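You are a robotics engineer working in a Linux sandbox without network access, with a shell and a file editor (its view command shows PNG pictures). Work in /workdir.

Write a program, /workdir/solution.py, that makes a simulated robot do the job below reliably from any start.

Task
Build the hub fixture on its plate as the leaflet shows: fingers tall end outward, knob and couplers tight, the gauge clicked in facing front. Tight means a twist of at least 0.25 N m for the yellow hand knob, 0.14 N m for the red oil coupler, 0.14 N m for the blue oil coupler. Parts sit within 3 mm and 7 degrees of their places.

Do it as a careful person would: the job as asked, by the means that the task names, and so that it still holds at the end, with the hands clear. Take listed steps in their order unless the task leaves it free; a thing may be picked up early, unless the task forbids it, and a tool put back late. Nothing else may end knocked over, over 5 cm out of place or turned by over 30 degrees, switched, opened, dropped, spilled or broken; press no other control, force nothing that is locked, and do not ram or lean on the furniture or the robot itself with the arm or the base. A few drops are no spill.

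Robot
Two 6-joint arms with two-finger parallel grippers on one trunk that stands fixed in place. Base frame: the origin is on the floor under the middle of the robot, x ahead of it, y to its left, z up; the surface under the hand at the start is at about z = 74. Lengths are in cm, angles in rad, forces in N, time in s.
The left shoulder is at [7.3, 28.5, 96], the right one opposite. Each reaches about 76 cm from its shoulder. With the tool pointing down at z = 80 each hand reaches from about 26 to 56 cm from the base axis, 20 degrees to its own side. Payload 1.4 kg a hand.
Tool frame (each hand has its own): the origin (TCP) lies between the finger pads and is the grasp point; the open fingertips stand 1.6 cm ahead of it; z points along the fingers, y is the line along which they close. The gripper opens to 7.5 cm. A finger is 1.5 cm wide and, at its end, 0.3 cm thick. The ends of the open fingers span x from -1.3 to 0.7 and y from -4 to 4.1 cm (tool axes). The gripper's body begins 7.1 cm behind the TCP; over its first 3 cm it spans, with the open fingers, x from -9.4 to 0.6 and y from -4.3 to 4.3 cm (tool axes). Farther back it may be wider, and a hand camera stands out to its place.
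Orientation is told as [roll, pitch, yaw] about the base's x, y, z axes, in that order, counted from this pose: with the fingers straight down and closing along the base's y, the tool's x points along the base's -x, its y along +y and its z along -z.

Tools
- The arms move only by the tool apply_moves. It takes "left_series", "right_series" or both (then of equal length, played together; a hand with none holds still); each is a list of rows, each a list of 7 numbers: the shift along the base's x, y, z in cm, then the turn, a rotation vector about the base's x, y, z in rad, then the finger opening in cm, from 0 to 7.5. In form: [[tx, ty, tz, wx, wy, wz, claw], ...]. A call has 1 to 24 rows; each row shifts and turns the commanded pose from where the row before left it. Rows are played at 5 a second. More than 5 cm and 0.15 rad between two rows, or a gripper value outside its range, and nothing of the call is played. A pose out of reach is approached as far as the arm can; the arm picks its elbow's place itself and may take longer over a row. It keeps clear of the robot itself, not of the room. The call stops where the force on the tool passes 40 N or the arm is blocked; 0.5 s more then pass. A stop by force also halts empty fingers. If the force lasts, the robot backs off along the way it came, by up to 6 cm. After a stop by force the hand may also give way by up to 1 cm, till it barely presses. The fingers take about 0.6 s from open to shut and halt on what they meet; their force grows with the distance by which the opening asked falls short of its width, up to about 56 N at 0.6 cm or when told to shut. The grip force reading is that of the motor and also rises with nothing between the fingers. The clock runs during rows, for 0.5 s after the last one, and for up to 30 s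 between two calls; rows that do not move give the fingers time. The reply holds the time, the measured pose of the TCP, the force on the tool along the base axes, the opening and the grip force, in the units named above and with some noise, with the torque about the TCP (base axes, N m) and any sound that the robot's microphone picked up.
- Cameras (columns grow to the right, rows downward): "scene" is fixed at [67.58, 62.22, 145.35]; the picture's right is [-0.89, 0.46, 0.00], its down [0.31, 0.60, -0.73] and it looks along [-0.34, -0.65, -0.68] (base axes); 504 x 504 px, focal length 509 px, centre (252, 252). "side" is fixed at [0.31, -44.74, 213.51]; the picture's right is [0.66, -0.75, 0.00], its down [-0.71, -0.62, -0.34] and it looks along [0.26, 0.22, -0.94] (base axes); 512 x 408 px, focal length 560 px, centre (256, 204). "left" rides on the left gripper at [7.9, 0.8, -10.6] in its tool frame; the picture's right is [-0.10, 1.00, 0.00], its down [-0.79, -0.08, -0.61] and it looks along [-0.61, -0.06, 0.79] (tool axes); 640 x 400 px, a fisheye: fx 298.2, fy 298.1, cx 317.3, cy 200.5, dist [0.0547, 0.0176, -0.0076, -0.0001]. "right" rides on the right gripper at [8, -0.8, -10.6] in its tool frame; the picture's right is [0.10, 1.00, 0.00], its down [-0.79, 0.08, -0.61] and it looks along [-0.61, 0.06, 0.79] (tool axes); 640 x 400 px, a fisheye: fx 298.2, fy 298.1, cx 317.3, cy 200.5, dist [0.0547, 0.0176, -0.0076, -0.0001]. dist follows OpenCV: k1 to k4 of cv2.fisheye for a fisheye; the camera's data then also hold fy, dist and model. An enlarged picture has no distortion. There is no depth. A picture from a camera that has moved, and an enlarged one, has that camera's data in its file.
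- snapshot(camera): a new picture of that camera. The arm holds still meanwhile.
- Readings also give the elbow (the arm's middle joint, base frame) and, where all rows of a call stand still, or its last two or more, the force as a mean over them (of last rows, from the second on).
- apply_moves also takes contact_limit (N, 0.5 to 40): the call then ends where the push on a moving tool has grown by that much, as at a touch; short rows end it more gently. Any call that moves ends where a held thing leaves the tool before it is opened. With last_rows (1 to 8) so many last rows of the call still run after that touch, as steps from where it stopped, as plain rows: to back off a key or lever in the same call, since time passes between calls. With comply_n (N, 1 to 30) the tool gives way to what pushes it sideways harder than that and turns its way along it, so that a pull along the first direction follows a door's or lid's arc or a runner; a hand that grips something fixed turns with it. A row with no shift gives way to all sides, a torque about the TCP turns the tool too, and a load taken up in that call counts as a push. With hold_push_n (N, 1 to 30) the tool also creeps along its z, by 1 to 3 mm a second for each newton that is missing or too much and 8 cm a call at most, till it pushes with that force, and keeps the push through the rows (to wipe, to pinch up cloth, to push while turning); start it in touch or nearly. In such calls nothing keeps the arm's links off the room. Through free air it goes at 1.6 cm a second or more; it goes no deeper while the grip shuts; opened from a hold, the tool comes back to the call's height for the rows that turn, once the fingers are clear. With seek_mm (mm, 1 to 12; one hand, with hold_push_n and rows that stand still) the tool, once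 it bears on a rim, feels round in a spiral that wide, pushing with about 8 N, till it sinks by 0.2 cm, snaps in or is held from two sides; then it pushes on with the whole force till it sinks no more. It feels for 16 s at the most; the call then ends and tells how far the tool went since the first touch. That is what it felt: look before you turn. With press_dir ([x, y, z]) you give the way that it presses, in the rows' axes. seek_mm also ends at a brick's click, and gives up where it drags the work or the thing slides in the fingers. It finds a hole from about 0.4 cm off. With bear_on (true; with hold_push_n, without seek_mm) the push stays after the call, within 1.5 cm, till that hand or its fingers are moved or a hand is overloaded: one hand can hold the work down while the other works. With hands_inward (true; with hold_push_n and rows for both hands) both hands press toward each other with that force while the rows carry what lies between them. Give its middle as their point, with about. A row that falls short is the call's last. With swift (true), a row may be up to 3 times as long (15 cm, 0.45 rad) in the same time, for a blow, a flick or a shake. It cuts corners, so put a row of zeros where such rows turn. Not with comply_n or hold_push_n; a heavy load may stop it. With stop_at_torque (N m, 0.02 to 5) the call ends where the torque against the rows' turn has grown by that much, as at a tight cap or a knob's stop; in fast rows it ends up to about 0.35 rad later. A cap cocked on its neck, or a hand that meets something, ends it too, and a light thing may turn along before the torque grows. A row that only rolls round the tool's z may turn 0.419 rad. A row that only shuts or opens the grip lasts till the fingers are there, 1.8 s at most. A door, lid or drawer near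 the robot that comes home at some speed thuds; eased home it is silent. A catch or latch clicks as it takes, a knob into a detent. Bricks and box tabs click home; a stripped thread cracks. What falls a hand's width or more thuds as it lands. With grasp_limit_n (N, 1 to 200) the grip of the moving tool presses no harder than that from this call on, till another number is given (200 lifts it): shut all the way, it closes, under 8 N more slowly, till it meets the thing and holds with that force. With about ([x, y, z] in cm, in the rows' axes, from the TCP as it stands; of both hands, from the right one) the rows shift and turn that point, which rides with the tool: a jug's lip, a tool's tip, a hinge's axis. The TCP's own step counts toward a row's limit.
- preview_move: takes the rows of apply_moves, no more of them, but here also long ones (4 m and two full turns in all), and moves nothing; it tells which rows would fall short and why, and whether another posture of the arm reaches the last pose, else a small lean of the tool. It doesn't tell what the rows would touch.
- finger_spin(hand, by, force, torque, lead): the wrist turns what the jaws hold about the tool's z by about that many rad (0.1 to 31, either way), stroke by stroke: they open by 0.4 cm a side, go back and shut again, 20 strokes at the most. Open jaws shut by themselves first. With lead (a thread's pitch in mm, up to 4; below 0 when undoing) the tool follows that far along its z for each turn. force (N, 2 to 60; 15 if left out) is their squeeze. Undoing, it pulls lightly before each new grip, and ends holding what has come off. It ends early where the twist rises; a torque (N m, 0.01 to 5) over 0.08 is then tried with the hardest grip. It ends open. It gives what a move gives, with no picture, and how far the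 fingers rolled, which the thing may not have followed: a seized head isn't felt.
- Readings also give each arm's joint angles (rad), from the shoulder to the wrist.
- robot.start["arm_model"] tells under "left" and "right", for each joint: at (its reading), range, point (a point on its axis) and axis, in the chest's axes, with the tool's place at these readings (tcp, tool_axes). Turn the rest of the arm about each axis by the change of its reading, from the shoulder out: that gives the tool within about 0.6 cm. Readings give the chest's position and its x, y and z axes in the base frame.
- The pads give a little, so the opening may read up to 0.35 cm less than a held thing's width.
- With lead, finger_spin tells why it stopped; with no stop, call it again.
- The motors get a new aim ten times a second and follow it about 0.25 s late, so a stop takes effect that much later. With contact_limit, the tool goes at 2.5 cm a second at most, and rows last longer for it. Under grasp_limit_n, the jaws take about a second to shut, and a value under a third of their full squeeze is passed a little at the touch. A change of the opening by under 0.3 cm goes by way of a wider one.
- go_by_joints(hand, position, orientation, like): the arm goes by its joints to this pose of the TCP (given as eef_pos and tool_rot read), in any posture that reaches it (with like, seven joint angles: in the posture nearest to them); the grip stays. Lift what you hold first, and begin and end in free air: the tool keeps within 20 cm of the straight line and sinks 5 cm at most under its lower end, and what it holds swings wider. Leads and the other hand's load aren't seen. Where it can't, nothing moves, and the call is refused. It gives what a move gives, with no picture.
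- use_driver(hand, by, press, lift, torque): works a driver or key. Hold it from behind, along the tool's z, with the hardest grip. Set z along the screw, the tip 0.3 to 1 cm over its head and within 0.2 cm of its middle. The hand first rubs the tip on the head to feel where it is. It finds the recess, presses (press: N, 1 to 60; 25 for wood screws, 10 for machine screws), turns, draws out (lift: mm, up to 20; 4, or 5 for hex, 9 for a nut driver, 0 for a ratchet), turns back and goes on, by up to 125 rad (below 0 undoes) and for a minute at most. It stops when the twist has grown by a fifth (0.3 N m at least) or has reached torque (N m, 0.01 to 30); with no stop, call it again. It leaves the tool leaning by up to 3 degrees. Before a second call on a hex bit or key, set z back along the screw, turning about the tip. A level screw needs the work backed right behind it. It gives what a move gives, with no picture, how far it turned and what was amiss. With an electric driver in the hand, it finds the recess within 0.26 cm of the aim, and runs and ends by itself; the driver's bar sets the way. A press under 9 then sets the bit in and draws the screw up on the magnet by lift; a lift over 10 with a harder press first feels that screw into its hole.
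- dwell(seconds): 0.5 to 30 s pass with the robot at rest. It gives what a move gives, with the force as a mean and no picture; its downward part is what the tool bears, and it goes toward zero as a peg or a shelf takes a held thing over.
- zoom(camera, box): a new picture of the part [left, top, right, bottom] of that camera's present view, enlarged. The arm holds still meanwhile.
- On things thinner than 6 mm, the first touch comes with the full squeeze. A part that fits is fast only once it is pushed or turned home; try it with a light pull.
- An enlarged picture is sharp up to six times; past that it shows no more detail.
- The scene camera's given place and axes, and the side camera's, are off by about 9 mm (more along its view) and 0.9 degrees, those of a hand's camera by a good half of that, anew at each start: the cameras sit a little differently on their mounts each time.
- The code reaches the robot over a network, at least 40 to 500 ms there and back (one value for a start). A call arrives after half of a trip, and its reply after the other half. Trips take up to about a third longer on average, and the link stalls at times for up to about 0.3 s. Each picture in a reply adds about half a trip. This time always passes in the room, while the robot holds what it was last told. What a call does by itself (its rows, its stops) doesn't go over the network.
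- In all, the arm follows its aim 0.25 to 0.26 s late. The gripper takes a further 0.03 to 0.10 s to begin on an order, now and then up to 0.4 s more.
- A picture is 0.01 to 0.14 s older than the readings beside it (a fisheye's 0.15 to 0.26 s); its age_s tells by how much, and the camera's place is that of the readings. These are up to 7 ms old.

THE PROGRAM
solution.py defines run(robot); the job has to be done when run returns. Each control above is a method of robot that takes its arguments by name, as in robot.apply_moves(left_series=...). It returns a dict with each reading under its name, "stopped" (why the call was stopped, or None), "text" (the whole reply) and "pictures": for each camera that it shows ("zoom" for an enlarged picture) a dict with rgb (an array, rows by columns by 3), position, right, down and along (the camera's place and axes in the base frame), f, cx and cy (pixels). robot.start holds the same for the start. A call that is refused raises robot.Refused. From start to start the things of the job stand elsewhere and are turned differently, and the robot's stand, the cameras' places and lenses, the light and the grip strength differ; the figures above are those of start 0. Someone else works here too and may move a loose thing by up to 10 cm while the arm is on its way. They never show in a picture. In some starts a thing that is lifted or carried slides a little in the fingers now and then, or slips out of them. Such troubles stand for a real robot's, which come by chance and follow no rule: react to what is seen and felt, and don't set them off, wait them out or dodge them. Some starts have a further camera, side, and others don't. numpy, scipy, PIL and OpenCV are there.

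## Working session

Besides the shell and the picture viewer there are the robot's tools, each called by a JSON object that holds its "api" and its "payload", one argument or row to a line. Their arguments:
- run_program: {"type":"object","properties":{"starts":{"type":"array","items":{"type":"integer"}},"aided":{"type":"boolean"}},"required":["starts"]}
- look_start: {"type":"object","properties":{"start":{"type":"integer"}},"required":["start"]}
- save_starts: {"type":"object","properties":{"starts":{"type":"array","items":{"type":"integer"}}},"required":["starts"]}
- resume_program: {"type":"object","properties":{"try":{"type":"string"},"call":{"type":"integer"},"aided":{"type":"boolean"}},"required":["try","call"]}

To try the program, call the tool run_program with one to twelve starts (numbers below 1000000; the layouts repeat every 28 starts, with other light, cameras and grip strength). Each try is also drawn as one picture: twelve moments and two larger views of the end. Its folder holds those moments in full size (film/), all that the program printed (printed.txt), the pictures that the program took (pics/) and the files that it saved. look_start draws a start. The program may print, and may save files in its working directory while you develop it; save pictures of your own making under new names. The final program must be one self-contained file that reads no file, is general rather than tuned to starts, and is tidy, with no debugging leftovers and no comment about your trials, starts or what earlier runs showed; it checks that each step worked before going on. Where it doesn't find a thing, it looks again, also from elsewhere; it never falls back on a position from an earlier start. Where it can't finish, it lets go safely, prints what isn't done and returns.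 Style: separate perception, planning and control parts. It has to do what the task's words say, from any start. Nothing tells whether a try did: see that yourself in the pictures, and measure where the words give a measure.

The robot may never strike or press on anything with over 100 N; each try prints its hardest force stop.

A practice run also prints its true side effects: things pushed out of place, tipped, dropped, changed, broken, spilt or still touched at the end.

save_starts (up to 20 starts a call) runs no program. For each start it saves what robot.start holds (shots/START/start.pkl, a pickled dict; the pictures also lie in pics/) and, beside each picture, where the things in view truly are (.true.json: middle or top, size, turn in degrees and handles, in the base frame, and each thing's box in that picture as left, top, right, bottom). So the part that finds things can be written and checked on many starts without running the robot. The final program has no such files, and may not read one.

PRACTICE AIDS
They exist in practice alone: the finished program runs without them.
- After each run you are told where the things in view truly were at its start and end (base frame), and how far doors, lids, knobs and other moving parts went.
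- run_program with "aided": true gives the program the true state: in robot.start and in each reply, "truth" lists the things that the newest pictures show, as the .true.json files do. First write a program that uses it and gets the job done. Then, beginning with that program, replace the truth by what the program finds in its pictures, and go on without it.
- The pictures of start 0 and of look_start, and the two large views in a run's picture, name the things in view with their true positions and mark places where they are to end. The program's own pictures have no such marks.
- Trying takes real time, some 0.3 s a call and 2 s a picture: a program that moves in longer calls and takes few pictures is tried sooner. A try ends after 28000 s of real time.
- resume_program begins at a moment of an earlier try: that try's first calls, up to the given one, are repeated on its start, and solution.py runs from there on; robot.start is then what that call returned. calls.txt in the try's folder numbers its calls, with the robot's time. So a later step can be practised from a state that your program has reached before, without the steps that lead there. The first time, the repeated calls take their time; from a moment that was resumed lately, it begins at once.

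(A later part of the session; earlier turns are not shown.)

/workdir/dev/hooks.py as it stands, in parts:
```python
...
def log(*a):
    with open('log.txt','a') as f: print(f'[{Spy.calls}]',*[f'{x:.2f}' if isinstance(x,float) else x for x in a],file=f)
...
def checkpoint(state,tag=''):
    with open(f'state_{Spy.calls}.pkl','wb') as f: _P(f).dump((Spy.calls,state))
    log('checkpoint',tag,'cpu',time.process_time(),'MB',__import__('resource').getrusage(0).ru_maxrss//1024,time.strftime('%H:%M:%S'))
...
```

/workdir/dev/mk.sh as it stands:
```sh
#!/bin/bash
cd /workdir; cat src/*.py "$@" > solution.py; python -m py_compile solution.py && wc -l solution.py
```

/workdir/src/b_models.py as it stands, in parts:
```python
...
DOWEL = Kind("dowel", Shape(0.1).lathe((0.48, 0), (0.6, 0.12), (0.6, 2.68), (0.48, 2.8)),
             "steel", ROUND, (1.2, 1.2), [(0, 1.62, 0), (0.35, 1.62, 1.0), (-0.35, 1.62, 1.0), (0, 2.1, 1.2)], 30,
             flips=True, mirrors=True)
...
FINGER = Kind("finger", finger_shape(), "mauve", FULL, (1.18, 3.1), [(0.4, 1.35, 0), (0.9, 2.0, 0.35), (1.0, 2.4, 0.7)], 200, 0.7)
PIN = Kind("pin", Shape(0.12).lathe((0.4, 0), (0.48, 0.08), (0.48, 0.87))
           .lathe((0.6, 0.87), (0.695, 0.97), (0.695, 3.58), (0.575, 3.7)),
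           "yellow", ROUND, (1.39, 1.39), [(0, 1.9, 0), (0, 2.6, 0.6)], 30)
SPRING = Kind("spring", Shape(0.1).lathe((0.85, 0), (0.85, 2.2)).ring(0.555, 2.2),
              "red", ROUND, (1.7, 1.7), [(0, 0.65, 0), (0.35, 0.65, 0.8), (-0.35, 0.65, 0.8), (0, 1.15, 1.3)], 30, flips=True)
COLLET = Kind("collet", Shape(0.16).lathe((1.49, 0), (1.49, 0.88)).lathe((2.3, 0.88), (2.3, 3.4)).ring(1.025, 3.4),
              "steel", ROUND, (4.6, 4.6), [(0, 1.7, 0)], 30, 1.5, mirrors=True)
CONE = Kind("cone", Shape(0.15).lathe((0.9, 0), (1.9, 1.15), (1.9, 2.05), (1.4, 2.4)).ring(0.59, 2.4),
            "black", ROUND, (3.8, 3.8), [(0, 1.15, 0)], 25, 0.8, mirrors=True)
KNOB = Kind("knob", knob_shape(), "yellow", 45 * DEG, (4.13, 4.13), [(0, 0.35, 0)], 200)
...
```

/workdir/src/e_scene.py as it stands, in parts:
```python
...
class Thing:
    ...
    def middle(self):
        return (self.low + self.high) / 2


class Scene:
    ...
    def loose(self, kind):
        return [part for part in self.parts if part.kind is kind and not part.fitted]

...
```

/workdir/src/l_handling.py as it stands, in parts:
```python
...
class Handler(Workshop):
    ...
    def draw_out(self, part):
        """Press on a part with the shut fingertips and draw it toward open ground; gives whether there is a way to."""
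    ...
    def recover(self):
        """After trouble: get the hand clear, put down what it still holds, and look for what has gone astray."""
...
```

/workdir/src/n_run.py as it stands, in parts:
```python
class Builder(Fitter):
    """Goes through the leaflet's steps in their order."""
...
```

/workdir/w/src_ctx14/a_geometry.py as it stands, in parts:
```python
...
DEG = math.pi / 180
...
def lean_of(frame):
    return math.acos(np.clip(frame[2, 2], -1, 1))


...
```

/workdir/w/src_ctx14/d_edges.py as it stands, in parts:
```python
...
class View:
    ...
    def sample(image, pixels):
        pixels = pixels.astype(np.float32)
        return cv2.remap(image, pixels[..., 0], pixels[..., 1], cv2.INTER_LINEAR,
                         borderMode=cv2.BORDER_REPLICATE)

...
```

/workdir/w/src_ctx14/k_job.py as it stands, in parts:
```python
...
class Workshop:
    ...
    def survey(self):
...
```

```bash
cd /workdir && cat src/l_handling.py src/k_job.py
```

```text
class Load:
    """A part in a hand.

    Known in the tool frame are its pose as last seen (held) and as it was taken, and the ray on which it was found.
    Known in the room are where it came from, and its place in the fixture as planned (goal) and as last seen (seat).
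    """

    def __init__(self, part, hold, held, ray):
        self.part, self.kind, self.arm, self.planned = part, part.kind, hold.arm, hold.grip
        self.width, self.held, self.taken, self.ray = part.kind.widths[hold.grip.across], held, held, ray
        self.source, self.goal, self.seat = hold.frame, None, None

    @property
    def grip(self):
        return self.planned._replace(tool=inverse(self.held))

    @property
    def frame(self):
        return self.arm.tool @ self.held

    def tool_for(self, frame, height=0.0):
        return shifted(frame, height * UP) @ inverse(self.held)

    @property
    def offset(self):
        return (self.frame - self.seat)[:3, 3]

    @property
    def height(self):
        return self.offset[2]

    @property
    def gripped(self):
        return -0.45 < self.arm.gap - self.width < 0.2


class Handler(Workshop):
    """Taking parts up and putting them down."""

    def __init__(self, robot):
        super().__init__(robot)
        self.load, self.last_seen, self.dragged = None, None, []

    def forget(self, part):
        self.last_seen = part.middle
        self.scene.parts.remove(part)

    def adopt(self, part, match):
        """Take over how a loose part has been found to rest; one that is gone is forgotten."""
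        if not credible(match):
            self.forget(part)
            raise Trouble(f"the {part.kind.name} is not where it was")
        part.move(match.frame)
        part.confirmed = True

    def reconsider(self, arm, part):
        self.adopt(part, self.examine(arm, part.kind, part.frame, [part]))

    def confirm(self, arm, part):
        """Settle from close above where a loose part is, and from the sides too if it does not rest as it did."""
        self.go_above(arm, part.middle, [part])
        view = arm.look(part.middle, max(12, 3.6 * part.kind.radius))
        match = match_anew(view, self.scene, part, rematch(view, self.scene, part))
        note(view, "confirm", [(part.kind.shape, match.seen)], match.score, match.support)  #D
        log("confirm", part.kind.name, match.score, match.kind and twist_of(inverse(part.frame) @ match.frame))  #D
        if match.score > 0.2 and not (credible(match) and rests_alike(match, part)):
            match = self.examine(arm, part.kind, match.frame if credible(match) else part.frame, [part])
        self.adopt(part, match)

    def refind(self, arm, part):
        """Look closely at a loose part and take over where it and its neighbours are now; gives its pose as seen."""
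        scene, kind = self.scene, part.kind
        view = arm.look(part.middle, max(13, 2.8 * kind.radius))
        match = rematch(view, scene, part)
        match = match if part.confirmed else match_anew(view, scene, part, match)
        note(view, "refind", [(kind.shape, match.seen)], match.score, match.support)  #D
        if not (credible(match) and rests_alike(match, part)):
            hidden = shown_share(view, kind, part.frame, scene.screens(view, part.middle, [part])) < 0.6
            return part.frame if part.confirmed and (hidden or match.score > 0.3) else None
        log("refind", kind.name, match.score, (match.seen - part.frame)[:3, 3], yaw_of(inverse(part.frame) @ match.frame))  #D
        part.move(match.frame)
        for other in scene.parts:
            if (other is not part and not other.fitted and view.inside(view.project(other.middle), 20)
                    and np.linalg.norm(other.middle - part.middle) < 4 + kind.radius):
                beside = rematch(view, scene, other)
                log("  neighbour", other.kind.name, beside.score, beside.kind and (beside.frame - other.frame)[:3, 3])  #D
                other.move(beside.frame if beside.score > SURE + 0.1 else other.frame)
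        return match.seen

    def take(self, hold):
        """Pick a part up. Gives False, with the hand still empty, if the part's place calls for a new plan."""
        arm, site, tool = hold.arm, hold.site, hold.frame @ hold.grip.tool
        part, kind, squared, way = site.part, site.kind, inverse(site.frame) @ hold.frame, site.way(tool)
        arm.opening = hold.opening
        self.travel(arm, arm.linkage.joints(shifted(tool, site.rise * way)))
        seen = self.refind(arm, part)
        tool = part.frame @ squared @ hold.grip.tool
        shift, swing = np.linalg.norm(twist_of(inverse(site.frame) @ part.frame).reshape(2, 3), axis=1)
        if seen is None or shift > 1.3 and not part.confirmed:
            part.blocked += [tool] if part.confirmed else []
            self.confirm(arm, part)
            return False
        part.confirmed = False
        if (shift > 1.3 or swing > 0.15 or arm.linkage.margin(arm.linkage.joints(tool)) < 0.02
                or site.room(arm.linkage, tool, hold.opening) < -site.leeway - 0.05):
            return False
        tool = seen @ squared @ hold.grip.tool
        ray = unit(carry(seen, kind.middle) - arm.linkage.camera(arm.joints)[:3, 3])
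        self.reach_round(arm, part, tool, way)
        arm.grip(0, kind.force)
        log("gripped", kind.name, arm.gap, arm.reply[arm.side + "_finger_force"])  #D
        held = inverse(arm.tool) @ seen @ squared
        held[1, 3] = inverse(hold.grip.tool)[1, 3]
        load = Load(part, hold, held, ray @ arm.tool[:3, :3])
        if not load.gripped:
            arm.grip(hold.opening, kind.force)
            part.blocked.append(tool)
            raise Trouble(f"the {kind.name} is not between the pads")
        self.load, arm.point, arm.lift = load, carry(held, kind.middle), kind.weight
        raised = shifted(arm.tool, site.rise * way)
        arm.glide(shifted(arm.tool, 1.5 * way), raised, step=1.5)
        if (raised - arm.tool)[2, 3] > 0.5 * site.rise:
            raise Trouble(f"the {kind.name} does not come free")
        self.sight_load()
        return True

    @staticmethod
    def reach_round(arm, part, tool, way):
        """Lower the open fingers round a part; they may stop short on what it rests on, if they are well below its top."""
        depth = part.high[2] - carry(tool, PAD)[:, 2].min()
        clear = max(1.0, depth + 0.5)
        arm.glide(shifted(tool, clear * way))
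        arm.descend(tool, clear, step=0.6, way=way)
        for tries_left in (3, 2, 1, 0):
            miss = carry(arm.tool, TIP) - carry(tool, TIP)
            log("  at grasp", miss, turn_vector(arm.tool[:3, :3] @ tool[:3, :3].T) / DEG)  #D
            if not (tries_left and 0.2 < np.abs(miss).max() < 1.0) or tries_left < 3 and miss[2] > 0.4:
                break
            arm.follow([arm.linkage.joints(tool)])
        if np.linalg.norm(miss[:2]) > 0.38 or not -0.35 < miss[2] < np.clip(depth - 0.4, 0.45, 0.85):
            part.blocked.append(tool)
            raise Trouble(f"the fingers do not get round the {part.kind.name}")

    def draw_out(self, part):
        """Press on a part with the shut fingertips and draw it toward open ground; gives whether there is a way to."""
        drag = plan_drag(self.arms, self.scene, part, self.dragged)
        if not drag:
            return False
        arm = drag.arm
        log("== drag", part.kind.name, arm.side, part.middle, drag.way, math.acos(-drag.tool[2, 2]) / DEG)  #D
        self.dragged += [part.middle, part.middle + drag.way]
        self.travel(arm, arm.linkage.joints(shifted(drag.tool, HOVER * UP)))
        arm.grip(0, 15)
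        try:
            arm.descend(drag.tool, 1.5, -0.2, free=False)
            log("  on top", (arm.tool - drag.tool)[:3, 3])  #D
            arm.point, arm.lift = TIP, -2.0
            arm.glide(*(shifted(drag.tool, share * drag.way - 0.2 * UP) for share in (0, 1)), step=0.4, free=False)
            log("  drawn", (arm.tool - drag.tool)[:3, 3], arm.reply[arm.side + "_ft_force"])  #D
        finally:
            arm.lift = 0.0
            part.move(shifted(part.frame, 0.75 * drag.way))
            arm.rise(HOVER)
            arm.grip(OPEN / 2)
        self.reconsider(arm, part)
        return True

    def sight_load(self, view=None):
        """See how the load sits in the hand."""
        load = self.load
        view = view or load.arm.look(carry(load.frame, load.kind.middle), max(8, 2.8 * load.kind.radius))
        tool = view.linkage.tool(view.joints)
        fit = fit_held(view, load.kind, load.taken, load.ray, self.scene.screens(view, carry(tool, TIP), [load.part]))
        unscreened = len(seen_edges(view, load.kind.shape, inverse(view.frame) @ fit.frame)[0])
        note(view, "held", [(load.kind.shape, fit.frame)], fit.support, fit.count)  #D
        log("held", fit.support, fit.count, unscreened, (fit.frame - tool @ load.taken)[:3, 3], turn_vector((inverse(tool) @ fit.frame)[:3, :3] @ load.taken[:3, :3].T) / DEG, load.arm.gap)  #D
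        in_sight = fit.count >= max(25, 0.55 * unscreened)
        if in_sight and fit.support > 0.45:
            load.held = inverse(tool) @ fit.frame
            if np.linalg.norm((load.held - load.taken)[:3, 3]) > 0.15:
                load.taken = load.held
        load.part.move(tool @ load.held)
        if not load.gripped or in_sight and fit.support < 0.3:
            raise Trouble(f"the {load.kind.name} is not in the hand as it should be")

    def bring(self, frame, height):
        """Carry the load to this height above a pose."""
        load, linkage = self.load, self.load.arm.linkage
        if (min(linkage.margin(linkage.joints(load.tool_for(frame, rise))) for rise in (0, height)) < 0
                or posture_room(self.scene, linkage, linkage.joints(load.tool_for(frame)), load.width,
                                skip=[load.part], enough=0) < -0.3):
            raise Trouble(f"the {load.kind.name} cannot be put there as it is held")
        self.travel(load.arm, linkage.joints(load.tool_for(frame, height + 1.2)),
                    carry(load.held, load.kind.skin), [load.part])
        load.arm.descend(load.tool_for(frame, height), 1.2)
        load.part.move(load.frame)

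    def release(self, opening, rise):
        """Stop pushing, let go and rise clear."""
        load, arm = self.load, self.load.arm
        arm.lift = 0.0
        arm.follow([arm.joints], free=False)
        load.part.move(load.frame)
        arm.grip(opening, load.kind.force)
        self.load = None
        arm.rise(rise)

    def set_down(self, hold):
        """Let the load settle on the table from this pose."""
        load, frame = self.load, hold.frame
        self.bring(frame, 1.5)
        self.sight_load()
        load.arm.descend(load.tool_for(frame), 1.5, -0.5, free=False)
        log("set down", (load.frame - frame)[:3, 3], load.arm.reply[load.arm.side + "_ft_force"])  #D
        self.release(hold.opening, HOVER)
        load.part.move(load.kind.settled(load.part.frame, TABLE_Z))
        load.part.landings.append(load.part.middle)
        if load.part.failed or not (stands(load.source) and lean_of(frame) < 3 * DEG):
            self.reconsider(load.arm, load.part)

    def put_aside(self):
        """Put the load on a free spot of the table, as upright as can be."""
        load, best = self.load, None
        for site in landings(self.scene, load.part, load.arm, load.grip.across):
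            best = site.hold(load.arm, load.grip, best.cost if best else np.inf) or best
        if not best:
            raise Trouble(f"there is no place to put the {load.kind.name} down")
        self.set_down(best)

    def abandon(self):
        """Give up a load that is gone or hangs in an unknown way: let go of what is left low over the table."""
        load, arm = self.load, self.load.arm
        self.load, arm.lift = None, 0.0
        load.part.move(load.frame)
        self.forget(load.part)
        try:
            for spot in handy_spots(self.scene, load.part, [arm], arm.tool[:3, 3], int(arm.gap > 0.4 and not arm.opening)):
                heading = math.atan2(*(spot - arm.linkage.shoulder)[1::-1])
                low = pad_on(spot + 0.6 * load.kind.height * UP, heading, 15 * DEG)
                self.last_seen = spot
                self.travel(arm, arm.linkage.joints(shifted(low, HOVER * UP)))
                arm.glide(low, step=1.0, free=False)
        finally:
            arm.grip(min(OPEN, load.width + 1.0))

    def pull_free(self):
        """Raise the load clear of the fixture; gives whether it comes along. One that is held fast is let go."""
        load, arm = self.load, self.load.arm
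        arm.lift = load.kind.weight
        arm.grip(0, load.kind.force)
        with contextlib.suppress(Stopped):
            if not load.gripped or arm.rise(self.clearance(load)) < 1.5:
                return load.gripped
        arm.follow([arm.joints], free=False)
        arm.grip(min(OPEN, load.width + 1.0))
        return False

    def recover(self):
        """After trouble: get the hand clear, put down what it still holds, and look for what has gone astray."""
        try:
            if self.load and self.pull_free():
                self.sight_load()
                self.put_aside()
        except Trouble as trouble:
            print(trouble)
            log("!! while putting aside:", trouble)  #D
        if self.load:
            self.abandon()
        if self.busy:
            self.busy.rise(max(2.0, TABLE_Z + 14 - self.busy.tool[2, 3]))
        near, self.last_seen = self.last_seen, None
        if near is not None:
            self.search(near)

    def clearance(self, load):
        """How far the load must rise to come free of the fixture."""
        return max(2.5, self.scene.spitted(load.frame))


# =============================================================================
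# The job
# =============================================================================

BENCH_SPOTS = [(-2, 20), (12, 8), (10, 33), (-4, 40), (-18, 30), (-16, 8),
               (-16, -14), (-3, -25), (12, -17), (12, -38), (-3, -44), (-18, -38)]


class Workshop:
    """Both arms and the scene: moving about, looking and calibrating."""

    def __init__(self, robot):
        self.arms = [Arm(robot, "right"), Arm(robot, "left")]
        self.scene, self.sightings, self.views, self.busy = Scene(), [], [], None
        self.working, self.inspected = False, []

    def travel(self, arm, goal, load=None, skip=()):
        """Take an arm through free air, with the other one out of the way."""
        if self.busy not in (None, arm):
            self.park(self.busy)
        self.busy = arm
        for _ in range(3):
            gap = max(arm.gap, arm.opening)
            arm.follow(plan_route(self.scene, arm.linkage, arm.joints, goal, gap, load, skip))
            if np.abs(arm.joints - goal).max() < 0.06:
                return
        raise Trouble(f"the {arm.side} arm does not get where it should")

    def park(self, arm):
        self.busy = None
        self.travel(arm, PARKED)
        self.busy = None

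    def visit(self, arm, joints):
        """Take an arm to a viewpoint, if there is one; gives whether it has got there."""
        if joints is None:
            return False
        try:
            self.travel(arm, joints)
        except Trouble as trouble:
            print(trouble)
            log("!!", trouble)  #D
            return False
        return True

    def note_plate(self, view, fit):
        if fit.support > 0.55 and fit.count > 200:
            self.sightings.append(Sighting(view.linkage, view.joints, inverse(view.frame) @ fit.frame, fit.information))
            plate = self.scene.plate if "plate" in self.scene.fixed else upright(
                *fit.frame[:2, 3], TABLE_Z + PLATE_THICKNESS, yaw_of(fit.frame))
            self.scene.set_plate(calibrate([arm.linkage for arm in self.arms], self.sightings, plate, 2))
            return True
        return False

    def sight_plate(self, arm):
        view = arm.look()
        self.views.append(view)
        fit = Fit(None)
        if "plate" in self.scene.fixed:
            fit = fit_shape(view, PLATE, self.scene.plate, [1] * 3 + [0.03] * 3, (16, 8, 4, 3))
        if fit.support < 0.7:
            fit = max(fit, find_plate(view), key=lambda fit: fit.support * fit.count)
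        view.forget()
        note(view, "plate", [(PLATE, fit.frame)], fit.support, fit.count)  #D
        return self.note_plate(view, fit)

    def first_sight(self, arm):
        """Look round from high above the table until the plate shows, and measure the camera's mount."""
        linkage, seen = arm.linkage, False
        for attempt, (y, x) in enumerate(itertools.product((-8, -22, 2, -34), (40, 33))):
            if "plate" in self.scene.fixed:
                joints = plan_view(self.scene, linkage, carry(self.scene.plate, (0, -4, 0.5)), 36, 60 * DEG,
                                   0.2 * attempt * (-1) ** attempt)
            else:
                joints = linkage.joints(tool_pose((x, y, 99), 0.3 * linkage.mirror, 0.25))
            if self.visit(arm, joints):
                if not linkage.mount_information.any():
                    measure_mount(arm.look(carry(arm.tool, (0, 0, -0.5)), 14), arm.tool)
                seen = self.sight_plate(arm) or seen
                if seen and linkage.mount_information.any():
                    return
        raise Trouble(f"the {arm.side} camera does not find the plate")

    def set_up(self, arm):
        """Calibrate an arm by views of the plate from all round."""
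        self.first_sight(arm)
        for distance, elevation, swing in ((32, 65, 0), (27, 75, 50), (30, 80, 105), (26, 50, 30), (25, 80, 0),
                                           (26, 50, -30), (27, 75, -50), (30, 80, -105)):
            if self.visit(arm, plan_view(self.scene, arm.linkage, carry(self.scene.plate, (0, -4, 0.5)),
                                         distance, elevation * DEG, swing * DEG)):
                self.sight_plate(arm)

    def missing(self):
        return [kind for kind, count in COUNTS.items() if sum(part.kind is kind for part in self.scene.parts) < count]

    def scan(self, arm, reach=40):
        """Zoom in on whatever this camera shows that is not known yet, and take in the parts among it."""
        scene, view, doubtful = self.scene, arm.look(), []
        for pixel, kinds in strange_patches(view, scene, self.missing(), reach):
            kinds = [kind for kind in kinds if kind in self.missing()]
            point = view.on_level(pixel, scene.level_at(view, pixel) + 1.5)
            if not kinds or self.dismissed(point):
                continue
            close = arm.look(point, max(9, 3.6 * max(kind.radius for kind in kinds)))
            match = identify(close, scene, close.project(point), kinds)
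            note(close, "scan", [(match.kind.shape, match.seen)] if match.kind else [], match.kind and match.kind.name, match.score)  #D
            if match.score > SURE and stands(match.frame) and not self.working:
                scene.admit(match)
            elif match.score > (0.35 if self.working else SURE - 0.06):
                doubtful.append(match)
        self.inspect(arm, doubtful)

    def comb(self, swing):
        """Go over the plate piece by piece for parts that are too much like it in colour to stand out."""
        scene, target = self.scene, carry(self.scene.plate, (0, -4, 0.5))
        kinds, matches = [kind for kind in self.missing() if kind.colour in ("steel", "black")], []
        if kinds and self.visit(self.busy, plan_view(scene, self.busy.linkage, target, 28, 80 * DEG, swing, skip=scene.parts)):
            for x, y in itertools.product(np.linspace(-6.3, 6.3, 4), np.linspace(-14.5, 6.5, 6)):
                point = carry(scene.plate, (x, y, 1.5))
                close = self.busy.look(point, 8 + 2 * max(kind.radius for kind in kinds))
                matches.append(identify(close, scene, close.project(point), kinds, radius=3.0))
                match = matches[-1]; note(close, "comb", [(match.kind.shape, match.seen)] if match.kind else [], match.kind and match.kind.name, match.score)  #D
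            self.inspect(self.busy, [match for match in sorted(matches, key=by_score)[-4:] if match.score > 0.3])

    def dismissed(self, point):
        return sum(np.linalg.norm((point - spot)[:2]) < 2.5 for spot in self.inspected) > 1

    def inspect(self, arm, matches):
        """Take in those of the seeming parts that a look from several sides bears out."""
        for match in sorted(matches, key=by_score, reverse=True):
            point = carry(match.frame, match.kind.middle)
            if (match.kind in self.missing() and not self.dismissed(point)
                    and all(np.linalg.norm(part.middle - point) > 1.2 for part in self.scene.parts)):
                self.inspected.append(point)
                match = self.examine(arm, match.kind, match.frame)
                if credible(match):
                    self.scene.admit(match, perched=True)

    def examine(self, arm, kind, guess, skip=()):
        """How a part that may have tumbled rests near a guessed pose, as seen from above and from two sides."""
        scene, point, views = self.scene, carry(guess, kind.middle), []
        for swing, elevation in ((0, 80), (50, 55), (-50, 55)):
            if self.visit(arm, plan_view(scene, arm.linkage, point + 0.7 * UP, 21, elevation * DEG, swing * DEG,
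                                         skip=[scene.fixed["plate"], *skip])):
                views.append(arm.look(point, max(12, 3.6 * kind.radius)))
        match = match_tumbled(views, scene, kind, guess, skip) if views else NO_MATCH
        for view in views: note(view, "examine", [(kind.shape, match.seen), (kind.shape, None), (None, guess)][:2], kind.name, match.score, match.support)  #D
        log("examine", kind.name, len(views), match.score, match.support, match.kind and (carry(match.seen, kind.middle), match.seen[2, :3], "settled", match.frame is not match.seen), "guess", point, guess[2, :3])  #D
        return match

    def go_above(self, arm, point, skip=()):
        """Take the arm's camera close above a point, if it can get there."""
        self.visit(arm, plan_view(self.scene, arm.linkage, point, 22, 75 * DEG, 0.0, skip=[self.scene.fixed["plate"], *skip]))

    def sweep(self, spots, swing=0.0, elevation=85 * DEG):
        """Look down at spots of the bench, given in the plate's axes, while parts are missing."""
        for x, y in spots:
            target = carry(self.scene.plate, (x, y, 0.5))
            for arm in sorted(self.arms, key=lambda arm: np.linalg.norm(target - arm.linkage.shoulder)
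                              - 8 * (arm is self.busy)) if self.missing() else ():
                heading = math.atan2(*(target - arm.linkage.shoulder)[1::-1])
                if self.visit(arm, plan_view(self.scene, arm.linkage, target, 30, elevation, swing - heading,
                                             skip=self.scene.things([self.scene.fixed["stand"]]))):
                    self.scan(arm)
                    break

    def survey(self):
        right, left = self.arms
        scene = self.scene
        self.park(left)
        self.set_up(right)
        self.set_up(left)
        for view in self.views:
            view.locate()
        leaflet = find_leaflet(self.views, scene)
        if leaflet is not None:
            scene.fixed["leaflet"] = Thing(LEAFLET, leaflet)
        self.views = []
        for kind in (RED_COUPLER, BLUE_COUPLER, GAUGE):
            scene.parts.append(Thing(kind.shape, scene.rack_seat(kind.name), kind))
        self.search()
        self.working = True

    def search(self, near=None):
        """Look for the parts that are missing: first round a point, then all over the bench, from side after side."""
        self.inspected = []
        if near is not None:
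            x, y = carry(inverse(self.scene.plate), near)[:2]
            self.sweep([(x, y), (x - 7, y + 9), (x + 7, y + 9), (x + 7, y - 9), (x - 7, y - 9)])
        for swing, elevation in ((0, 85), (50, 70), (-50, 70)):
            self.sweep(BENCH_SPOTS, swing * DEG, elevation * DEG)
            if self.working:
                self.comb(swing * DEG)
        log("missing", [kind.name for kind in self.missing()])  #D
```

```bash
cd /workdir && cat src/h_grasps.py
```

```text
# =============================================================================
# Planning: how to hold a part on its way
# =============================================================================

PAD = np.array([(0.5, 0, 1.8), (0.1, 0, 1.8), (-1.3, 0, 0.84), (-3.05, 0, -1.13), (0.55, 0, -1.13)])
TILTS = np.array([-38, -34, -28, -20, -10, 0, 8, 16, 24, 29, 32, 35, 38, 42, 46, 50, 55, 61]) * DEG
HOVER = 5.5
SHORT_END = (0, 0.72, 2.5)
EARLY = 0.4

Grip = collections.namedtuple("Grip", "tool across cost")
Hold = collections.namedtuple("Hold", "arm grip site frame opening cost")
Move = collections.namedtuple("Move", "cost take leave")
Drag = collections.namedtuple("Drag", "arm tool way")
NO_MOVE = Move(np.inf, None, None)


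def by_cost(entry):
    return entry.cost


def pad_on(point, yaw, tilt):
    """The tool pose at which the lower end of the pads has the height of the point and lies around it."""
    frame = tool_pose((0, 0, 0), 0, tilt)
    x, _, z = carry(frame, PAD).T
    level = z.min() + 0.6
    crossings = [x[a] + (x[b] - x[a]) * (level - z[a]) / (z[b] - z[a])
                 for a, b in zip(range(5), (1, 2, 3, 4, 0)) if (z[a] < level) != (z[b] < level)]
    return upright(*point, yaw) @ shifted(frame, (-np.mean(crossings), 0, -z.min()))


def stands(frame):
    return frame[2, 2] > 0.9


def standing_grips(kind):
    """The ways to take a part that stands, as tool poses in the part's own frame."""
    step = {ROUND: FULL, FULL: 90 * DEG, math.pi: 15 * DEG}.get(kind.period, kind.period)
    for index, yaw in enumerate(np.arange(0, kind.period or 1, step)):
        across = index % 2 if kind.period == FULL else 0
        for (x, z, cost), tilt in itertools.product([SHORT_END] if kind is FINGER and across else kind.purchases, TILTS):
            yield Grip(pad_on((x, 0, z), yaw, tilt), across, cost)


def fallen_grips(kind, frame):
    """The ways to take a part that lies or leans in this pose, each judged by how much of its sides the pads cover."""
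    ground = carry(frame, kind.shape.corners)[:, 2].min()
    for across, sign in itertools.product((0, 1) if kind.period == FULL else (0,), (1, -1)):
        way, face = sign * frame[:3, :3] @ CLOSINGS[across], carry(frame, kind.face(across))
        yaw, middle = math.atan2(-way[0], way[1]), face.mean(axis=0)
        depth = max(-1.0, ground + 0.17 - middle[2])
        for shift, tilt in itertools.product(np.arange(-5, 6) * 0.35, TILTS) if abs(way[2]) < 0.75 else ():
            tool = upright(*middle, yaw) @ pose(rotation=about_x(math.asin(way[2]))) @ pad_on((shift, 0, depth), 0, tilt)
            spots = carry(inverse(tool), face)
            inside = (np.cross(np.roll(PAD, 1, axis=0) - PAD, spots[:, None] - PAD)[..., 1] > 0).all(axis=1)
            covered = min(1.0, inside.sum() / min(len(face), 140))
            if covered > 0.33:
                yield Grip(inverse(frame) @ tool, across, 1.5 * (1 - covered))


def grips(kind, frame):
    return standing_grips(kind) if stands(frame) else fallen_grips(kind, frame)


def posture_cost(linkage, tool, least=0.04):
    """How ill a pose suits the arm; infinite if a joint comes nearer to its end than the least margin."""
    joints = linkage.joints(tool)
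    margin = linkage.margin(joints)
    if margin < least:
        return np.inf
    stretch = 3 * max(0, 1.0 - joints[2]) + 10 * max(0, linkage.straightest - joints[2])
    return 4 * max(0, 0.25 - margin) + stretch + 0.15 * abs(joints[5]) + 0.3 * abs(joints[4] - 1.57)


class Site:
    """A place where a part is taken or left, with the poses that will do there and what each costs.

    A finger may be taken a little askew. Light parts may be let go early, to slide the last bit into their seats.
    A bold hand may seem to brush its neighbours, and may tip a slim part sideways as it takes it.
    """

    def __init__(self, scene, kind, frame, part=None, seat=False, bold=False):
        self.scene, self.kind, self.frame, self.part, self.seat = scene, kind, frame, part, seat
        self.leeway = (0.15 if seat else 0.3) if bold else 0.03
        self.rise, self.care = (max(4, RIMS[kind][0] + 2.5), 1.0) if seat else (max(HOVER, scene.spitted(frame)), 0.3)
        self.skip = [part] + [other for other in scene.loose(kind)
                              if not part and np.linalg.norm((other.frame - frame)[:3, 3]) < 2]
        self.screwed = seat and kind in TIGHT
        spins = np.arange(0, FULL, 15 * DEG if self.screwed else kind.period or 15 * DEG) if abs(frame[2, 2]) > 0.9 else [0]
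        self.variants = [(frame @ upright(0, 0, 0, spin), 0.0) for spin in spins]
        if kind.flips and not stands(frame):
            self.variants.append((frame @ pose(2 * kind.middle, about_y(math.pi)), 0.0))
        if seat and not self.screwed and kind not in (BODY, GAUGE):
            self.variants += [(shifted(variant, EARLY * UP), 0.7) for variant, _ in self.variants]
        if kind is FINGER and seat:
            self.variants += [(frame @ pose(max(EARLY, 0.045 * abs(roll)) * UP, about_x(roll * DEG)), 0.6 + 0.25 * abs(roll))
                              for roll in (-3, 3, -6, 6, -9, 9, -12, 12, -15, 15)]
        elif kind is FINGER and part and stands(frame):
            self.variants = [(frame @ pose(0.01 * abs(roll) * UP, about_z(yaw * DEG) @ about_x(roll * DEG)),
                              0.07 * abs(yaw) + 0.2 * abs(roll))
                             for yaw, roll in itertools.product((0, -10, 10, -20, 20), (0, -6, 6))]
        if bold and part and stands(frame) and kind.widths[0] < 2:
            self.variants += [(variant @ turned(pose(0.01 * abs(roll) * UP), about_x(roll * DEG), 0.75 * kind.height * UP),
                               cost + 0.1 * abs(roll)) for variant, cost in self.variants if cost < 1
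                              for roll in (-12, 12, -22, 22)]

    def way(self, tool):
        """The hand's way off the site for each cm of height: out from under the stand as far as the pads' plane allows."""
        out = np.array([np.clip(STAND_EDGE + self.kind.radius + 4 - self.frame[0, 3], 0, 6) / self.rise, 0, 0])
        return UP + (out - (out @ tool[:3, 1]) * tool[:3, 1]) * (1, 1, 0)

    def hold(self, arm, grip, limit=np.inf):
        """The best way for this arm to stand here with this grip, if there is one that costs less than the limit."""
        ranked, best, width = [], None, self.kind.widths[grip.across]
        points, wanted = hand_skin(round(width + 0.5))
        for frame, cost in self.variants:
            tool = frame @ grip.tool
            tilt = math.acos(min(1.0, -tool[2, 2]))
            cost += grip.cost + self.care * (0.8 * tilt + 3 * max(0, tilt - 0.6))
            cost += self.part.distrust(grip, tool) if self.part and cost < limit else 0
            if (tilt < (0.8 if self.screwed else 1.16) and cost < limit
                    and (points @ tool[2, :3] - wanted).min() + tool[2, 3] > TABLE_Z - 0.1):
                ranked.append((cost + posture_cost(arm.linkage, tool), frame, tool))
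        for cost, frame, tool in sorted(ranked, key=lambda entry: entry[0]):
            if cost >= limit:
                break
            cost += 0.3 * posture_cost(arm.linkage, shifted(tool, self.rise * self.way(tool)), 0.0)
            cost += self.turning_cost(arm.linkage, tool, width) if self.screwed else 0
            for spare in (1.8, 1.1, 0.6) if self.part else (0.7,):
                opening = min(OPEN, width + spare)
                room = self.room(arm.linkage, tool, opening) if cost < limit else -1
                if room > -self.leeway and not self.part:
                    room = posture_room(self.scene, arm.linkage, arm.linkage.joints(tool), width, skip=self.skip,
                                        enough=room)
                total = cost + 4 * (0.25 - room) + bool(self.part) * 0.7 * (1.8 - spare)
                if room > -self.leeway and total < limit:
                    best, limit = Hold(arm, grip, self, frame, opening, total), total
                if room >= 0.25:
                    break
        return best

    def turning_cost(self, linkage, tool, width):
        """How ill it suits the arm to swing to and fro about the part's axis."""
        cost = 0
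        for angle in (-30 * DEG, 30 * DEG):
            swung = turned(tool, about_z(angle), self.frame[:3, 3])
            cost += 0.4 * posture_cost(linkage, swung)
            if cost < np.inf and posture_room(self.scene, linkage, linkage.joints(swung), width + 1.7,
                                              skip=self.skip, enough=0.1) < 0:
                return np.inf
        return cost

    def holds(self, arms):
        """The good holds here, the best first."""
        holds, limit = [], np.inf
        for grip, arm in itertools.product(sorted(grips(self.kind, self.frame), key=by_cost), arms):
            hold = self.hold(arm, grip, limit)
            if hold:
                holds.append(hold)
                limit = min(limit, hold.cost + (3.5 if stands(self.frame) else 6))
        return sorted(holds, key=by_cost)

    def room(self, linkage, tool, opening):
        """The room that the hand has on its way down to this pose."""
        room, way = 0.25, self.way(tool)
        for height in (0, 1.2, 2.5, 4, 5.5, 8, 10, 12):
            if height <= self.rise and room > -self.leeway:
                room = posture_room(self.scene, linkage, linkage.joints(shifted(tool, height * way)), opening,
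                                    skip=self.skip, enough=room)
        return room


def best_pair(holds, site, limit=np.inf):
    """The cheapest move that joins one of the holds with the same grip at another site."""
    best = NO_MOVE
    for hold in holds:
        other = site.hold(hold.arm, hold.grip, limit - hold.cost)
        if other:
            limit = hold.cost + other.cost
            best = Move(limit, hold, other) if hold.site.part else Move(limit, other, hold)
    return best


def free_spots(scene, part):
    """Places on the table, well away from everything, where the part could stand for a while."""
    grid = np.stack(np.meshgrid(np.arange(-20, 12, 2.0), np.arange(-56, 46, 2.0)), axis=-1).reshape(-1, 2)
    spots = carry(scene.plate, np.c_[grid, np.full(len(grid), -PLATE_THICKNESS)])
    room = np.full(len(spots), 9.0)
    for thing in scene.things([part]):
        room = np.minimum(room, np.linalg.norm(np.maximum(0, np.maximum(thing.low - spots, spots - thing.high))[:, :2],
                                               axis=1))
    room -= part.kind.radius
    usable = (room > 1.3) & scene.on_table(spots, part.kind.radius + 2.5)
    return spots[usable], room[usable]


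def handy_spots(scene, part, arms, near, count):
    """A few free spots, apart from each other and new to the part, that suit these arms and are not far from a point."""
    spots, room = free_spots(scene, part)
    unease = 0.6 * np.maximum(0, 4.5 - room) + 0.02 * np.linalg.norm(spots - near, axis=1)
    for landing in part.landings:
        unease += 0.8 * (np.linalg.norm((spots - landing)[:, :2], axis=1) < 7)
    for arm in arms:
        unease += 0.1 * np.abs(np.linalg.norm((spots - arm.linkage.shoulder)[:, :2], axis=1) - 40)
    for _ in range(min(count, len(spots))):
        spot = spots[unease.argmin()]
        unease[np.linalg.norm(spots - spot, axis=1) < 5] += 2
        yield spot


def plan_relay(takes, leaves, limit):
    """A move to a spot on the table from which a standing part can go on well; its cost is that of both moves."""
    best, part = NO_MOVE, takes[0].site.part
    scene, kind = takes[0].site.scene, part.kind
    for first, second in itertools.product(*({hold.arm.side: hold.arm for hold in holds}.values()
                                             for holds in (takes, leaves))):
        fetch, bring = ([hold for hold in holds if hold.arm is arm][:5]
                        for holds, arm in ((takes, first), (leaves, second)))
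        for spot in handy_spots(scene, part, (first, second), leaves[0].frame[:3, 3], 3):
            for yaw in np.arange(0, kind.period if kind.period > 1 else 0.1, 30 * DEG):
                frame = upright(*spot, yaw) @ kind.tipped(0, 0)
                down, up = (Site(scene, kind, frame, part=taken) for taken in (None, part))
                down.variants, up.variants = [[entry for entry in down.variants if not entry[1]]] * 2
                move = best_pair(fetch, down, limit - bring[0].cost)
                cost = move.cost + best_pair(bring, up, limit - move.cost).cost if move.take else np.inf
                if cost < limit:
                    best, limit = move._replace(cost=cost), cost
    return best


def landings(scene, part, arm, across):
    """Sites on the table where a part, tipped about the pads' line, may be let go to settle, the most upright first.

    One that is to lie is turned so that the arm can tip it far the next time.
    """
    kind, sites = part.kind, []
    for spot in handy_spots(scene, part, [arm], part.middle, 2):
        heading = math.atan2(*(spot - arm.linkage.shoulder)[1::-1])
        for _, degrees, back, forth in (basin for basin in kind.basins if basin[0] == across):
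            yaws = heading + (np.array([90, 270]) - 90 * across if degrees else np.arange(0, 360, 30)) * DEG
            for share in (0, -0.3, 0.3, -0.6, 0.6):
                off = share * (forth if share > 0 else -back)
                if back + 3 <= off <= forth - 3:
                    tipped = kind.tipped(across, degrees + off)
                    site = Site(scene, kind, pose(spot) @ tipped)
                    site.variants = [(upright(*spot, yaw) @ tipped, 2 * abs(share) + abs(degrees) / 20) for yaw in yaws]
                    site.skip.append(part)
                    sites.append(site)
    return sorted(sites, key=lambda site: site.variants[0][1])


def plan_righting(takes, limit):
    """A move that leaves a fallen part on the table upright, or else handier than it is."""
    best, source = NO_MOVE, takes[0].site
    for (_, across), arm in {(hold.arm.side, hold.grip.across): hold.arm for hold in takes}.items():
        holds = [hold for hold in takes if hold.arm is arm and hold.grip.across == across]
        for site in landings(source.scene, source.part, arm, across):
            move = best_pair(holds, site, limit)
            best, limit = (move, move.cost) if move.take else (best, limit)
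    return best


def plan_move(arms, parts, target, bold):
    """The best move of one of the parts to the target, or to the table first if that serves better."""
    sources = [Site(target.scene, part.kind, part.frame, part=part, bold=bold) for part in parts]
    leaves, best = target.holds(arms), NO_MOVE
    for source in sources:
        best = min(best, best_pair(leaves, source, best.cost) if stands(source.frame) else NO_MOVE, key=by_cost)
    for source in sorted(sources, key=lambda source: not stands(source.frame)) if leaves else ():
        if best.cost < leaves[0].cost + (1.5 if best.take and best.leave.site.seat else 2.5):
            break
        takes = source.holds(arms)
        if takes and stands(source.frame):
            best = min(best, plan_relay(takes, leaves, best.cost - 0.8), key=by_cost)
        elif takes and not best.take:
            best = plan_righting(takes, np.inf)
            best = min(best, best_pair(takes, target, best.cost + leaves[0].cost - 1), key=by_cost)
    return best


def plan_rescue(arms, scene, part):
    """A move to a handier spot for a part that the grown fixture would hem in, or else no move."""
    def best_holds(scene, bold):
        return Site(scene, part.kind, part.frame, part=part, bold=bold).holds(arms)

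    if (not stands(part.frame) or np.linalg.norm((part.frame - scene.plate)[:2, 3]) > 17
            or best_holds(scene.grown(part.kind), False)):
        return NO_MOVE
    takes = best_holds(scene, False) or best_holds(scene, True)
    leaves = Site(scene, part.kind, scene.open_seats(part.kind)[-1], seat=True).holds(arms)
    return plan_relay(takes, leaves, np.inf) if takes and leaves else NO_MOVE


def drag_ways(arms, scene, part, spots):
    """The level shifts that a part is free to make, first those that end in the open, handy and away from the spots."""
    kind, ways = part.kind, []
    core = carry(part.frame, kind.balance + 0.75 * (kind.skin - kind.balance)) + 0.2 * UP
    around = np.array([about_z(angle)[:, 0] for angle in np.arange(16) * 22.5 * DEG])
    funnel = np.vstack([around * (kind.radius + out) + up * UP for out, up in ((0.6, 0), (1.2, 0), (2, 1.5), (4, 5))])
    for way in around:
        for length in (1, 2, 3, 4, 5):
            end = part.middle + length * way
            if scene.room(core + length * way, np.zeros(len(core)), [part]) < 0 or not scene.on_table(end, 4):
                break
            unease = (4 * scene.hidden(end + 100 * UP, end + funnel, [part]).mean()
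                      + 0.06 * min(abs(np.linalg.norm((end - arm.linkage.shoulder)[:2]) - 40) for arm in arms)
                      + 0.4 * sum(np.linalg.norm(end - spot) < 1.5 for spot in spots))
            ways += [(unease, length * way)] if length > 1 else []
    return [way for _, way in sorted(ways, key=lambda entry: entry[0])]


def plan_drag(arms, scene, part, spots):
    """An arm, a pose of its shut fingertips on top of a part that no grip can take, and a shift that draws it out."""
    points = carry(part.frame, part.kind.skin)
    top = np.r_[carry(part.frame, part.kind.balance)[:2], points[:, 2].max()]
    for way in drag_ways(arms, scene, part, spots):
        choices = []
        for arm, yaw, tilt in itertools.product(arms, np.arange(0, 360, 15) * DEG, TILTS[3::2]):
            tool = tool_pose((0, 0, 0), yaw, tilt)
            tool = shifted(tool, top - 0.25 * unit(way) - min(carry(tool, PAD), key=lambda corner: corner[2]))
            stops = [shifted(tool, offset) for offset in (HOVER * UP, 2 * UP, *np.linspace(0, way, 4) - 0.6 * UP)]
            choices.append((abs(tilt) + max(posture_cost(arm.linkage, stops[index]) for index in (0, 2, -1)), arm, tool, stops))
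        for cost, arm, tool, stops in sorted(choices, key=lambda choice: choice[0]):
            if cost < np.inf and all(posture_room(scene, arm.linkage, arm.linkage.joints(stop), 0, skip=[part], enough=0.1) > 0
                                     for stop in stops):
                return Drag(arm, tool, way)
    return None
```

```bash
cd /workdir && cat > dev/dragtest.py <<'EOF'
import random
_rng=random.Random(int(os.getcwd().split('start')[-1]))
def build(self):
    self.survey()
    for kind in _rng.sample([DOWEL,FINGER,PIN,SPRING,COLLET,CONE,KNOB],4):
        for _ in range(3):
            if not self.scene.loose(kind): break
            part=self.scene.loose(kind)[0];before=part.middle.copy()
            checkpoint(self)
            try:
                r=self.draw_out(part);log('RESULT',kind.name,r,part.middle-before,lean_of(part.frame)/DEG)
            except Trouble as t:
                log('!!',t)
                try: self.recover()
                except Trouble as t: log('!!',t)
Builder.build=build
EOF
dev/mk.sh dev/hooks.py dev/dragtest.py
```

```text
2911 solution.py
```

{"api": "run_program", "payload": {
  "starts": [141,146,159],
  "aided": true
}}

```text
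start 141: the program ran to its end; ended at 592 s after 209 calls; force stops 0; side effects: none; picture: runs/055_start141/film.png
truly, at the start (base frame, cm): steel dowel middle [20.8, -3.5, 75.4], turned -152.0 degrees; brass stop pin middle [32.6, -14.7, 75.8], turned 115.0 degrees; steel dowel middle [30.5, 11.3, 75.4], turned -81.0 degrees; brass stop pin middle [39.7, -35.3, 75.8], turned 21.0 degrees; grey fixture body middle [48.8, 5.1, 75.6], turned 118.0 degrees; rest finger middle [38.8, -39.0, 75.7], turned 28.0 degrees; rest finger middle [33.8, -37.4, 75.7], turned 9.0 degrees; rest finger middle [37.7, -48.3, 75.7], turned -37.0 degrees; rest finger middle [43.9, -57.7, 75.7], turned 12.0 degrees; rest finger middle [44.3, -34.3, 75.7], turned 27.0 degrees; rest finger middle [38.5, -43.5, 75.7], turned -5.0 degrees; rest finger middle [46.5, -46.4, 75.7], turned 8.0 degrees; rest finger middle [57.4, -54.0, 75.7], turned 36.0 degrees; red spring middle [32.2, -20.2, 75.1], turned 140.0 degrees; slotted collet middle [31.1, 18.5, 75.7], turned -128.0 degrees; black spreader cone middle [31.0, -0.7, 75.2], turned 158.0 degrees
truly, at the end (base frame, cm): steel dowel middle [20.8, -3.5, 75.4], turned -152.0 degrees; brass stop pin middle [32.6, -14.7, 75.8], turned 115.0 degrees; steel dowel middle [27.8, 6.0, 74.6], turned -30.0 degrees; brass stop pin middle [39.7, -35.3, 75.8], turned 21.0 degrees; grey fixture body middle [48.8, 5.1, 75.6], turned 118.0 degrees; rest finger middle [38.8, -39.0, 75.7], turned 28.0 degrees; rest finger middle [33.8, -37.4, 75.7], turned 9.0 degrees; rest finger middle [37.7, -48.3, 75.7], turned -37.0 degrees; rest finger middle [43.9, -57.7, 75.7], turned 12.0 degrees; rest finger middle [44.3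, -34.3, 75.7], turned 27.0 degrees; rest finger middle [38.5, -43.5, 75.7], turned -5.0 degrees; rest finger middle [46.5, -46.4, 75.7], turned 8.0 degrees; rest finger middle [57.4, -54.0, 75.7], turned 36.0 degrees; red spring middle [32.1, -20.1, 75.1], turned 141.0 degrees; slotted collet middle [31.3, 18.4, 75.7], turned -128.0 degrees; black spreader cone middle [31.0, -0.7, 75.2], turned 158.0 degrees
not done: 2 x dowel, 1 x body, 8 x finger, 2 x pin, 1 x spring, 1 x collet, 1 x cone, 1 x knob, 1 x red coupler, 1 x blue coupler, 1 x gauge

start 146: the program ran to its end; ended at 844 s after 262 calls; force stops 0; side effects: none; picture: runs/055_start146/film.png
truly, at the start (base frame, cm): steel dowel middle [47.1, -13.0, 75.4], turned 23.0 degrees; brass stop pin middle [19.2, -20.5, 75.8], turned 76.0 degrees; steel dowel middle [16.8, 0.0, 75.4], turned -94.0 degrees; brass stop pin middle [29.2, -55.9, 75.8], turned 142.0 degrees; grey fixture body middle [42.2, 7.0, 75.6], turned -7.0 degrees; rest finger middle [29.5, -30.9, 75.7], turned 27.0 degrees; rest finger middle [35.5, -38.3, 75.7], turned -28.0 degrees; rest finger middle [26.9, -42.8, 75.7], turned -12.0 degrees; rest finger middle [26.5, -48.4, 75.7], turned -2.0 degrees; rest finger middle [37.0, -33.4, 75.7], turned 7.0 degrees; rest finger middle [48.8, -33.3, 75.7], turned -23.0 degrees; rest finger middle [29.8, -37.8, 75.7], turned -15.0 degrees; rest finger middle [44.2, -51.8, 75.7], turned 35.0 degrees; red spring middle [47.4, -23.4, 75.1], turned 95.0 degrees; slotted collet middle [24.2, 23.6, 75.7], turned 11.0 degrees; black spreader cone middle [23.6, 14.7, 75.2], turned -4.0 degrees
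truly, at the end (base frame, cm): steel dowel middle [47.1, -13.0, 75.4], turned 23.0 degrees; brass stop pin middle [19.2, -18.8, 74.7], turned 3.0 degrees; steel dowel middle [16.8, 0.0, 75.4], turned -94.0 degrees; brass stop pin middle [30.1, -56.9, 74.7], turned -141.0 degrees; grey fixture body middle [42.2, 7.0, 75.6], turned -7.0 degrees; rest finger middle [29.5, -30.9, 75.7], turned 27.0 degrees; rest finger middle [35.5, -38.3, 75.7], turned -28.0 degrees; rest finger middle [29.7, -43.4, 75.6], turned -21.0 degrees; rest finger middle [26.5, -48.4, 75.7], turned -2.0 degrees; rest finger middle [37.0, -33.4, 75.7], turned 7.0 degrees; rest finger middle [48.8, -33.3, 75.7], turned -23.0 degrees; rest finger middle [32.8, -40.0, 75.6], turned -44.0 degrees; rest finger middle [44.2, -51.8, 75.7], turned 35.0 degrees; red spring middle [47.4, -23.4, 75.1], turned 95.0 degrees; slotted collet middle [23.8, 23.3, 75.7], turned 10.0 degrees; black spreader cone middle [23.6, 14.7, 75.2], turned -4.0 degrees
not done: 2 x dowel, 1 x body, 8 x finger, 2 x pin, 1 x spring, 1 x collet, 1 x cone, 1 x knob, 1 x red coupler, 1 x blue coupler, 1 x gauge

start 159: the program ran to its end; ended at 560 s after 198 calls; force stops 0; side effects: none; picture: runs/055_start159/film.png
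truly, at the start (base frame, cm): steel dowel middle [36.3, 7.8, 75.4], turned -52.0 degrees; brass stop pin middle [45.0, 5.6, 75.8], turned -134.0 degrees; steel dowel middle [44.2, 25.5, 75.4], turned 163.0 degrees; brass stop pin middle [37.2, -15.4, 75.8], turned 72.0 degrees; grey fixture body middle [59.1, 16.8, 75.6], turned 58.0 degrees; rest finger middle [44.2, -16.3, 75.7], turned 23.0 degrees; rest finger middle [52.7, -20.5, 75.7], turned -35.0 degrees; rest finger middle [50.0, -27.4, 75.7], turned 39.0 degrees; rest finger middle [51.1, -39.8, 75.7], turned 9.0 degrees; rest finger middle [68.9, -24.7, 75.7], turned 23.0 degrees; rest finger middle [51.9, -32.7, 75.7], turned -20.0 degrees; rest finger middle [63.7, -32.8, 75.7], turned -29.0 degrees; rest finger middle [68.4, -37.2, 75.7], turned 40.0 degrees; red spring middle [73.5, 27.9, 75.1], turned -145.0 degrees; slotted collet middle [37.9, -0.8, 75.7], turned -100.0 degrees; black spreader cone middle [38.9, 15.5, 75.2], turned 174.0 degrees
truly, at the end (base frame, cm): steel dowel middle [36.3, 7.8, 75.4], turned -52.0 degrees; brass stop pin middle [45.0, 5.6, 75.8], turned -134.0 degrees; steel dowel middle [44.2, 25.5, 75.4], turned 163.0 degrees; brass stop pin middle [37.2, -15.4, 75.8], turned 72.0 degrees; grey fixture body middle [59.1, 16.8, 75.6], turned 58.0 degrees; rest finger middle [41.9, -14.0, 74.6], turned 25.0 degrees; rest finger middle [52.7, -20.5, 75.7], turned -35.0 degrees; rest finger middle [50.0, -27.4, 75.7], turned 39.0 degrees; rest finger middle [51.1, -39.8, 75.7], turned 9.0 degrees; rest finger middle [68.9, -24.7, 75.7], turned 23.0 degrees; rest finger middle [51.9, -32.7, 75.7], turned -20.0 degrees; rest finger middle [63.7, -32.8, 75.7], turned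 -29.0 degrees; rest finger middle [68.4, -37.2, 75.7], turned 40.0 degrees; red spring middle [73.5, 27.9, 75.1], turned -145.0 degrees; slotted collet middle [37.9, -0.8, 75.7], turned -100.0 degrees; black spreader cone middle [39.9, 15.2, 75.4], turned 178.0 degrees
not done: 2 x dowel, 1 x body, 8 x finger, 2 x pin, 1 x spring, 1 x collet, 1 x cone, 1 x knob, 1 x red coupler, 1 x blue coupler, 1 x gauge
```

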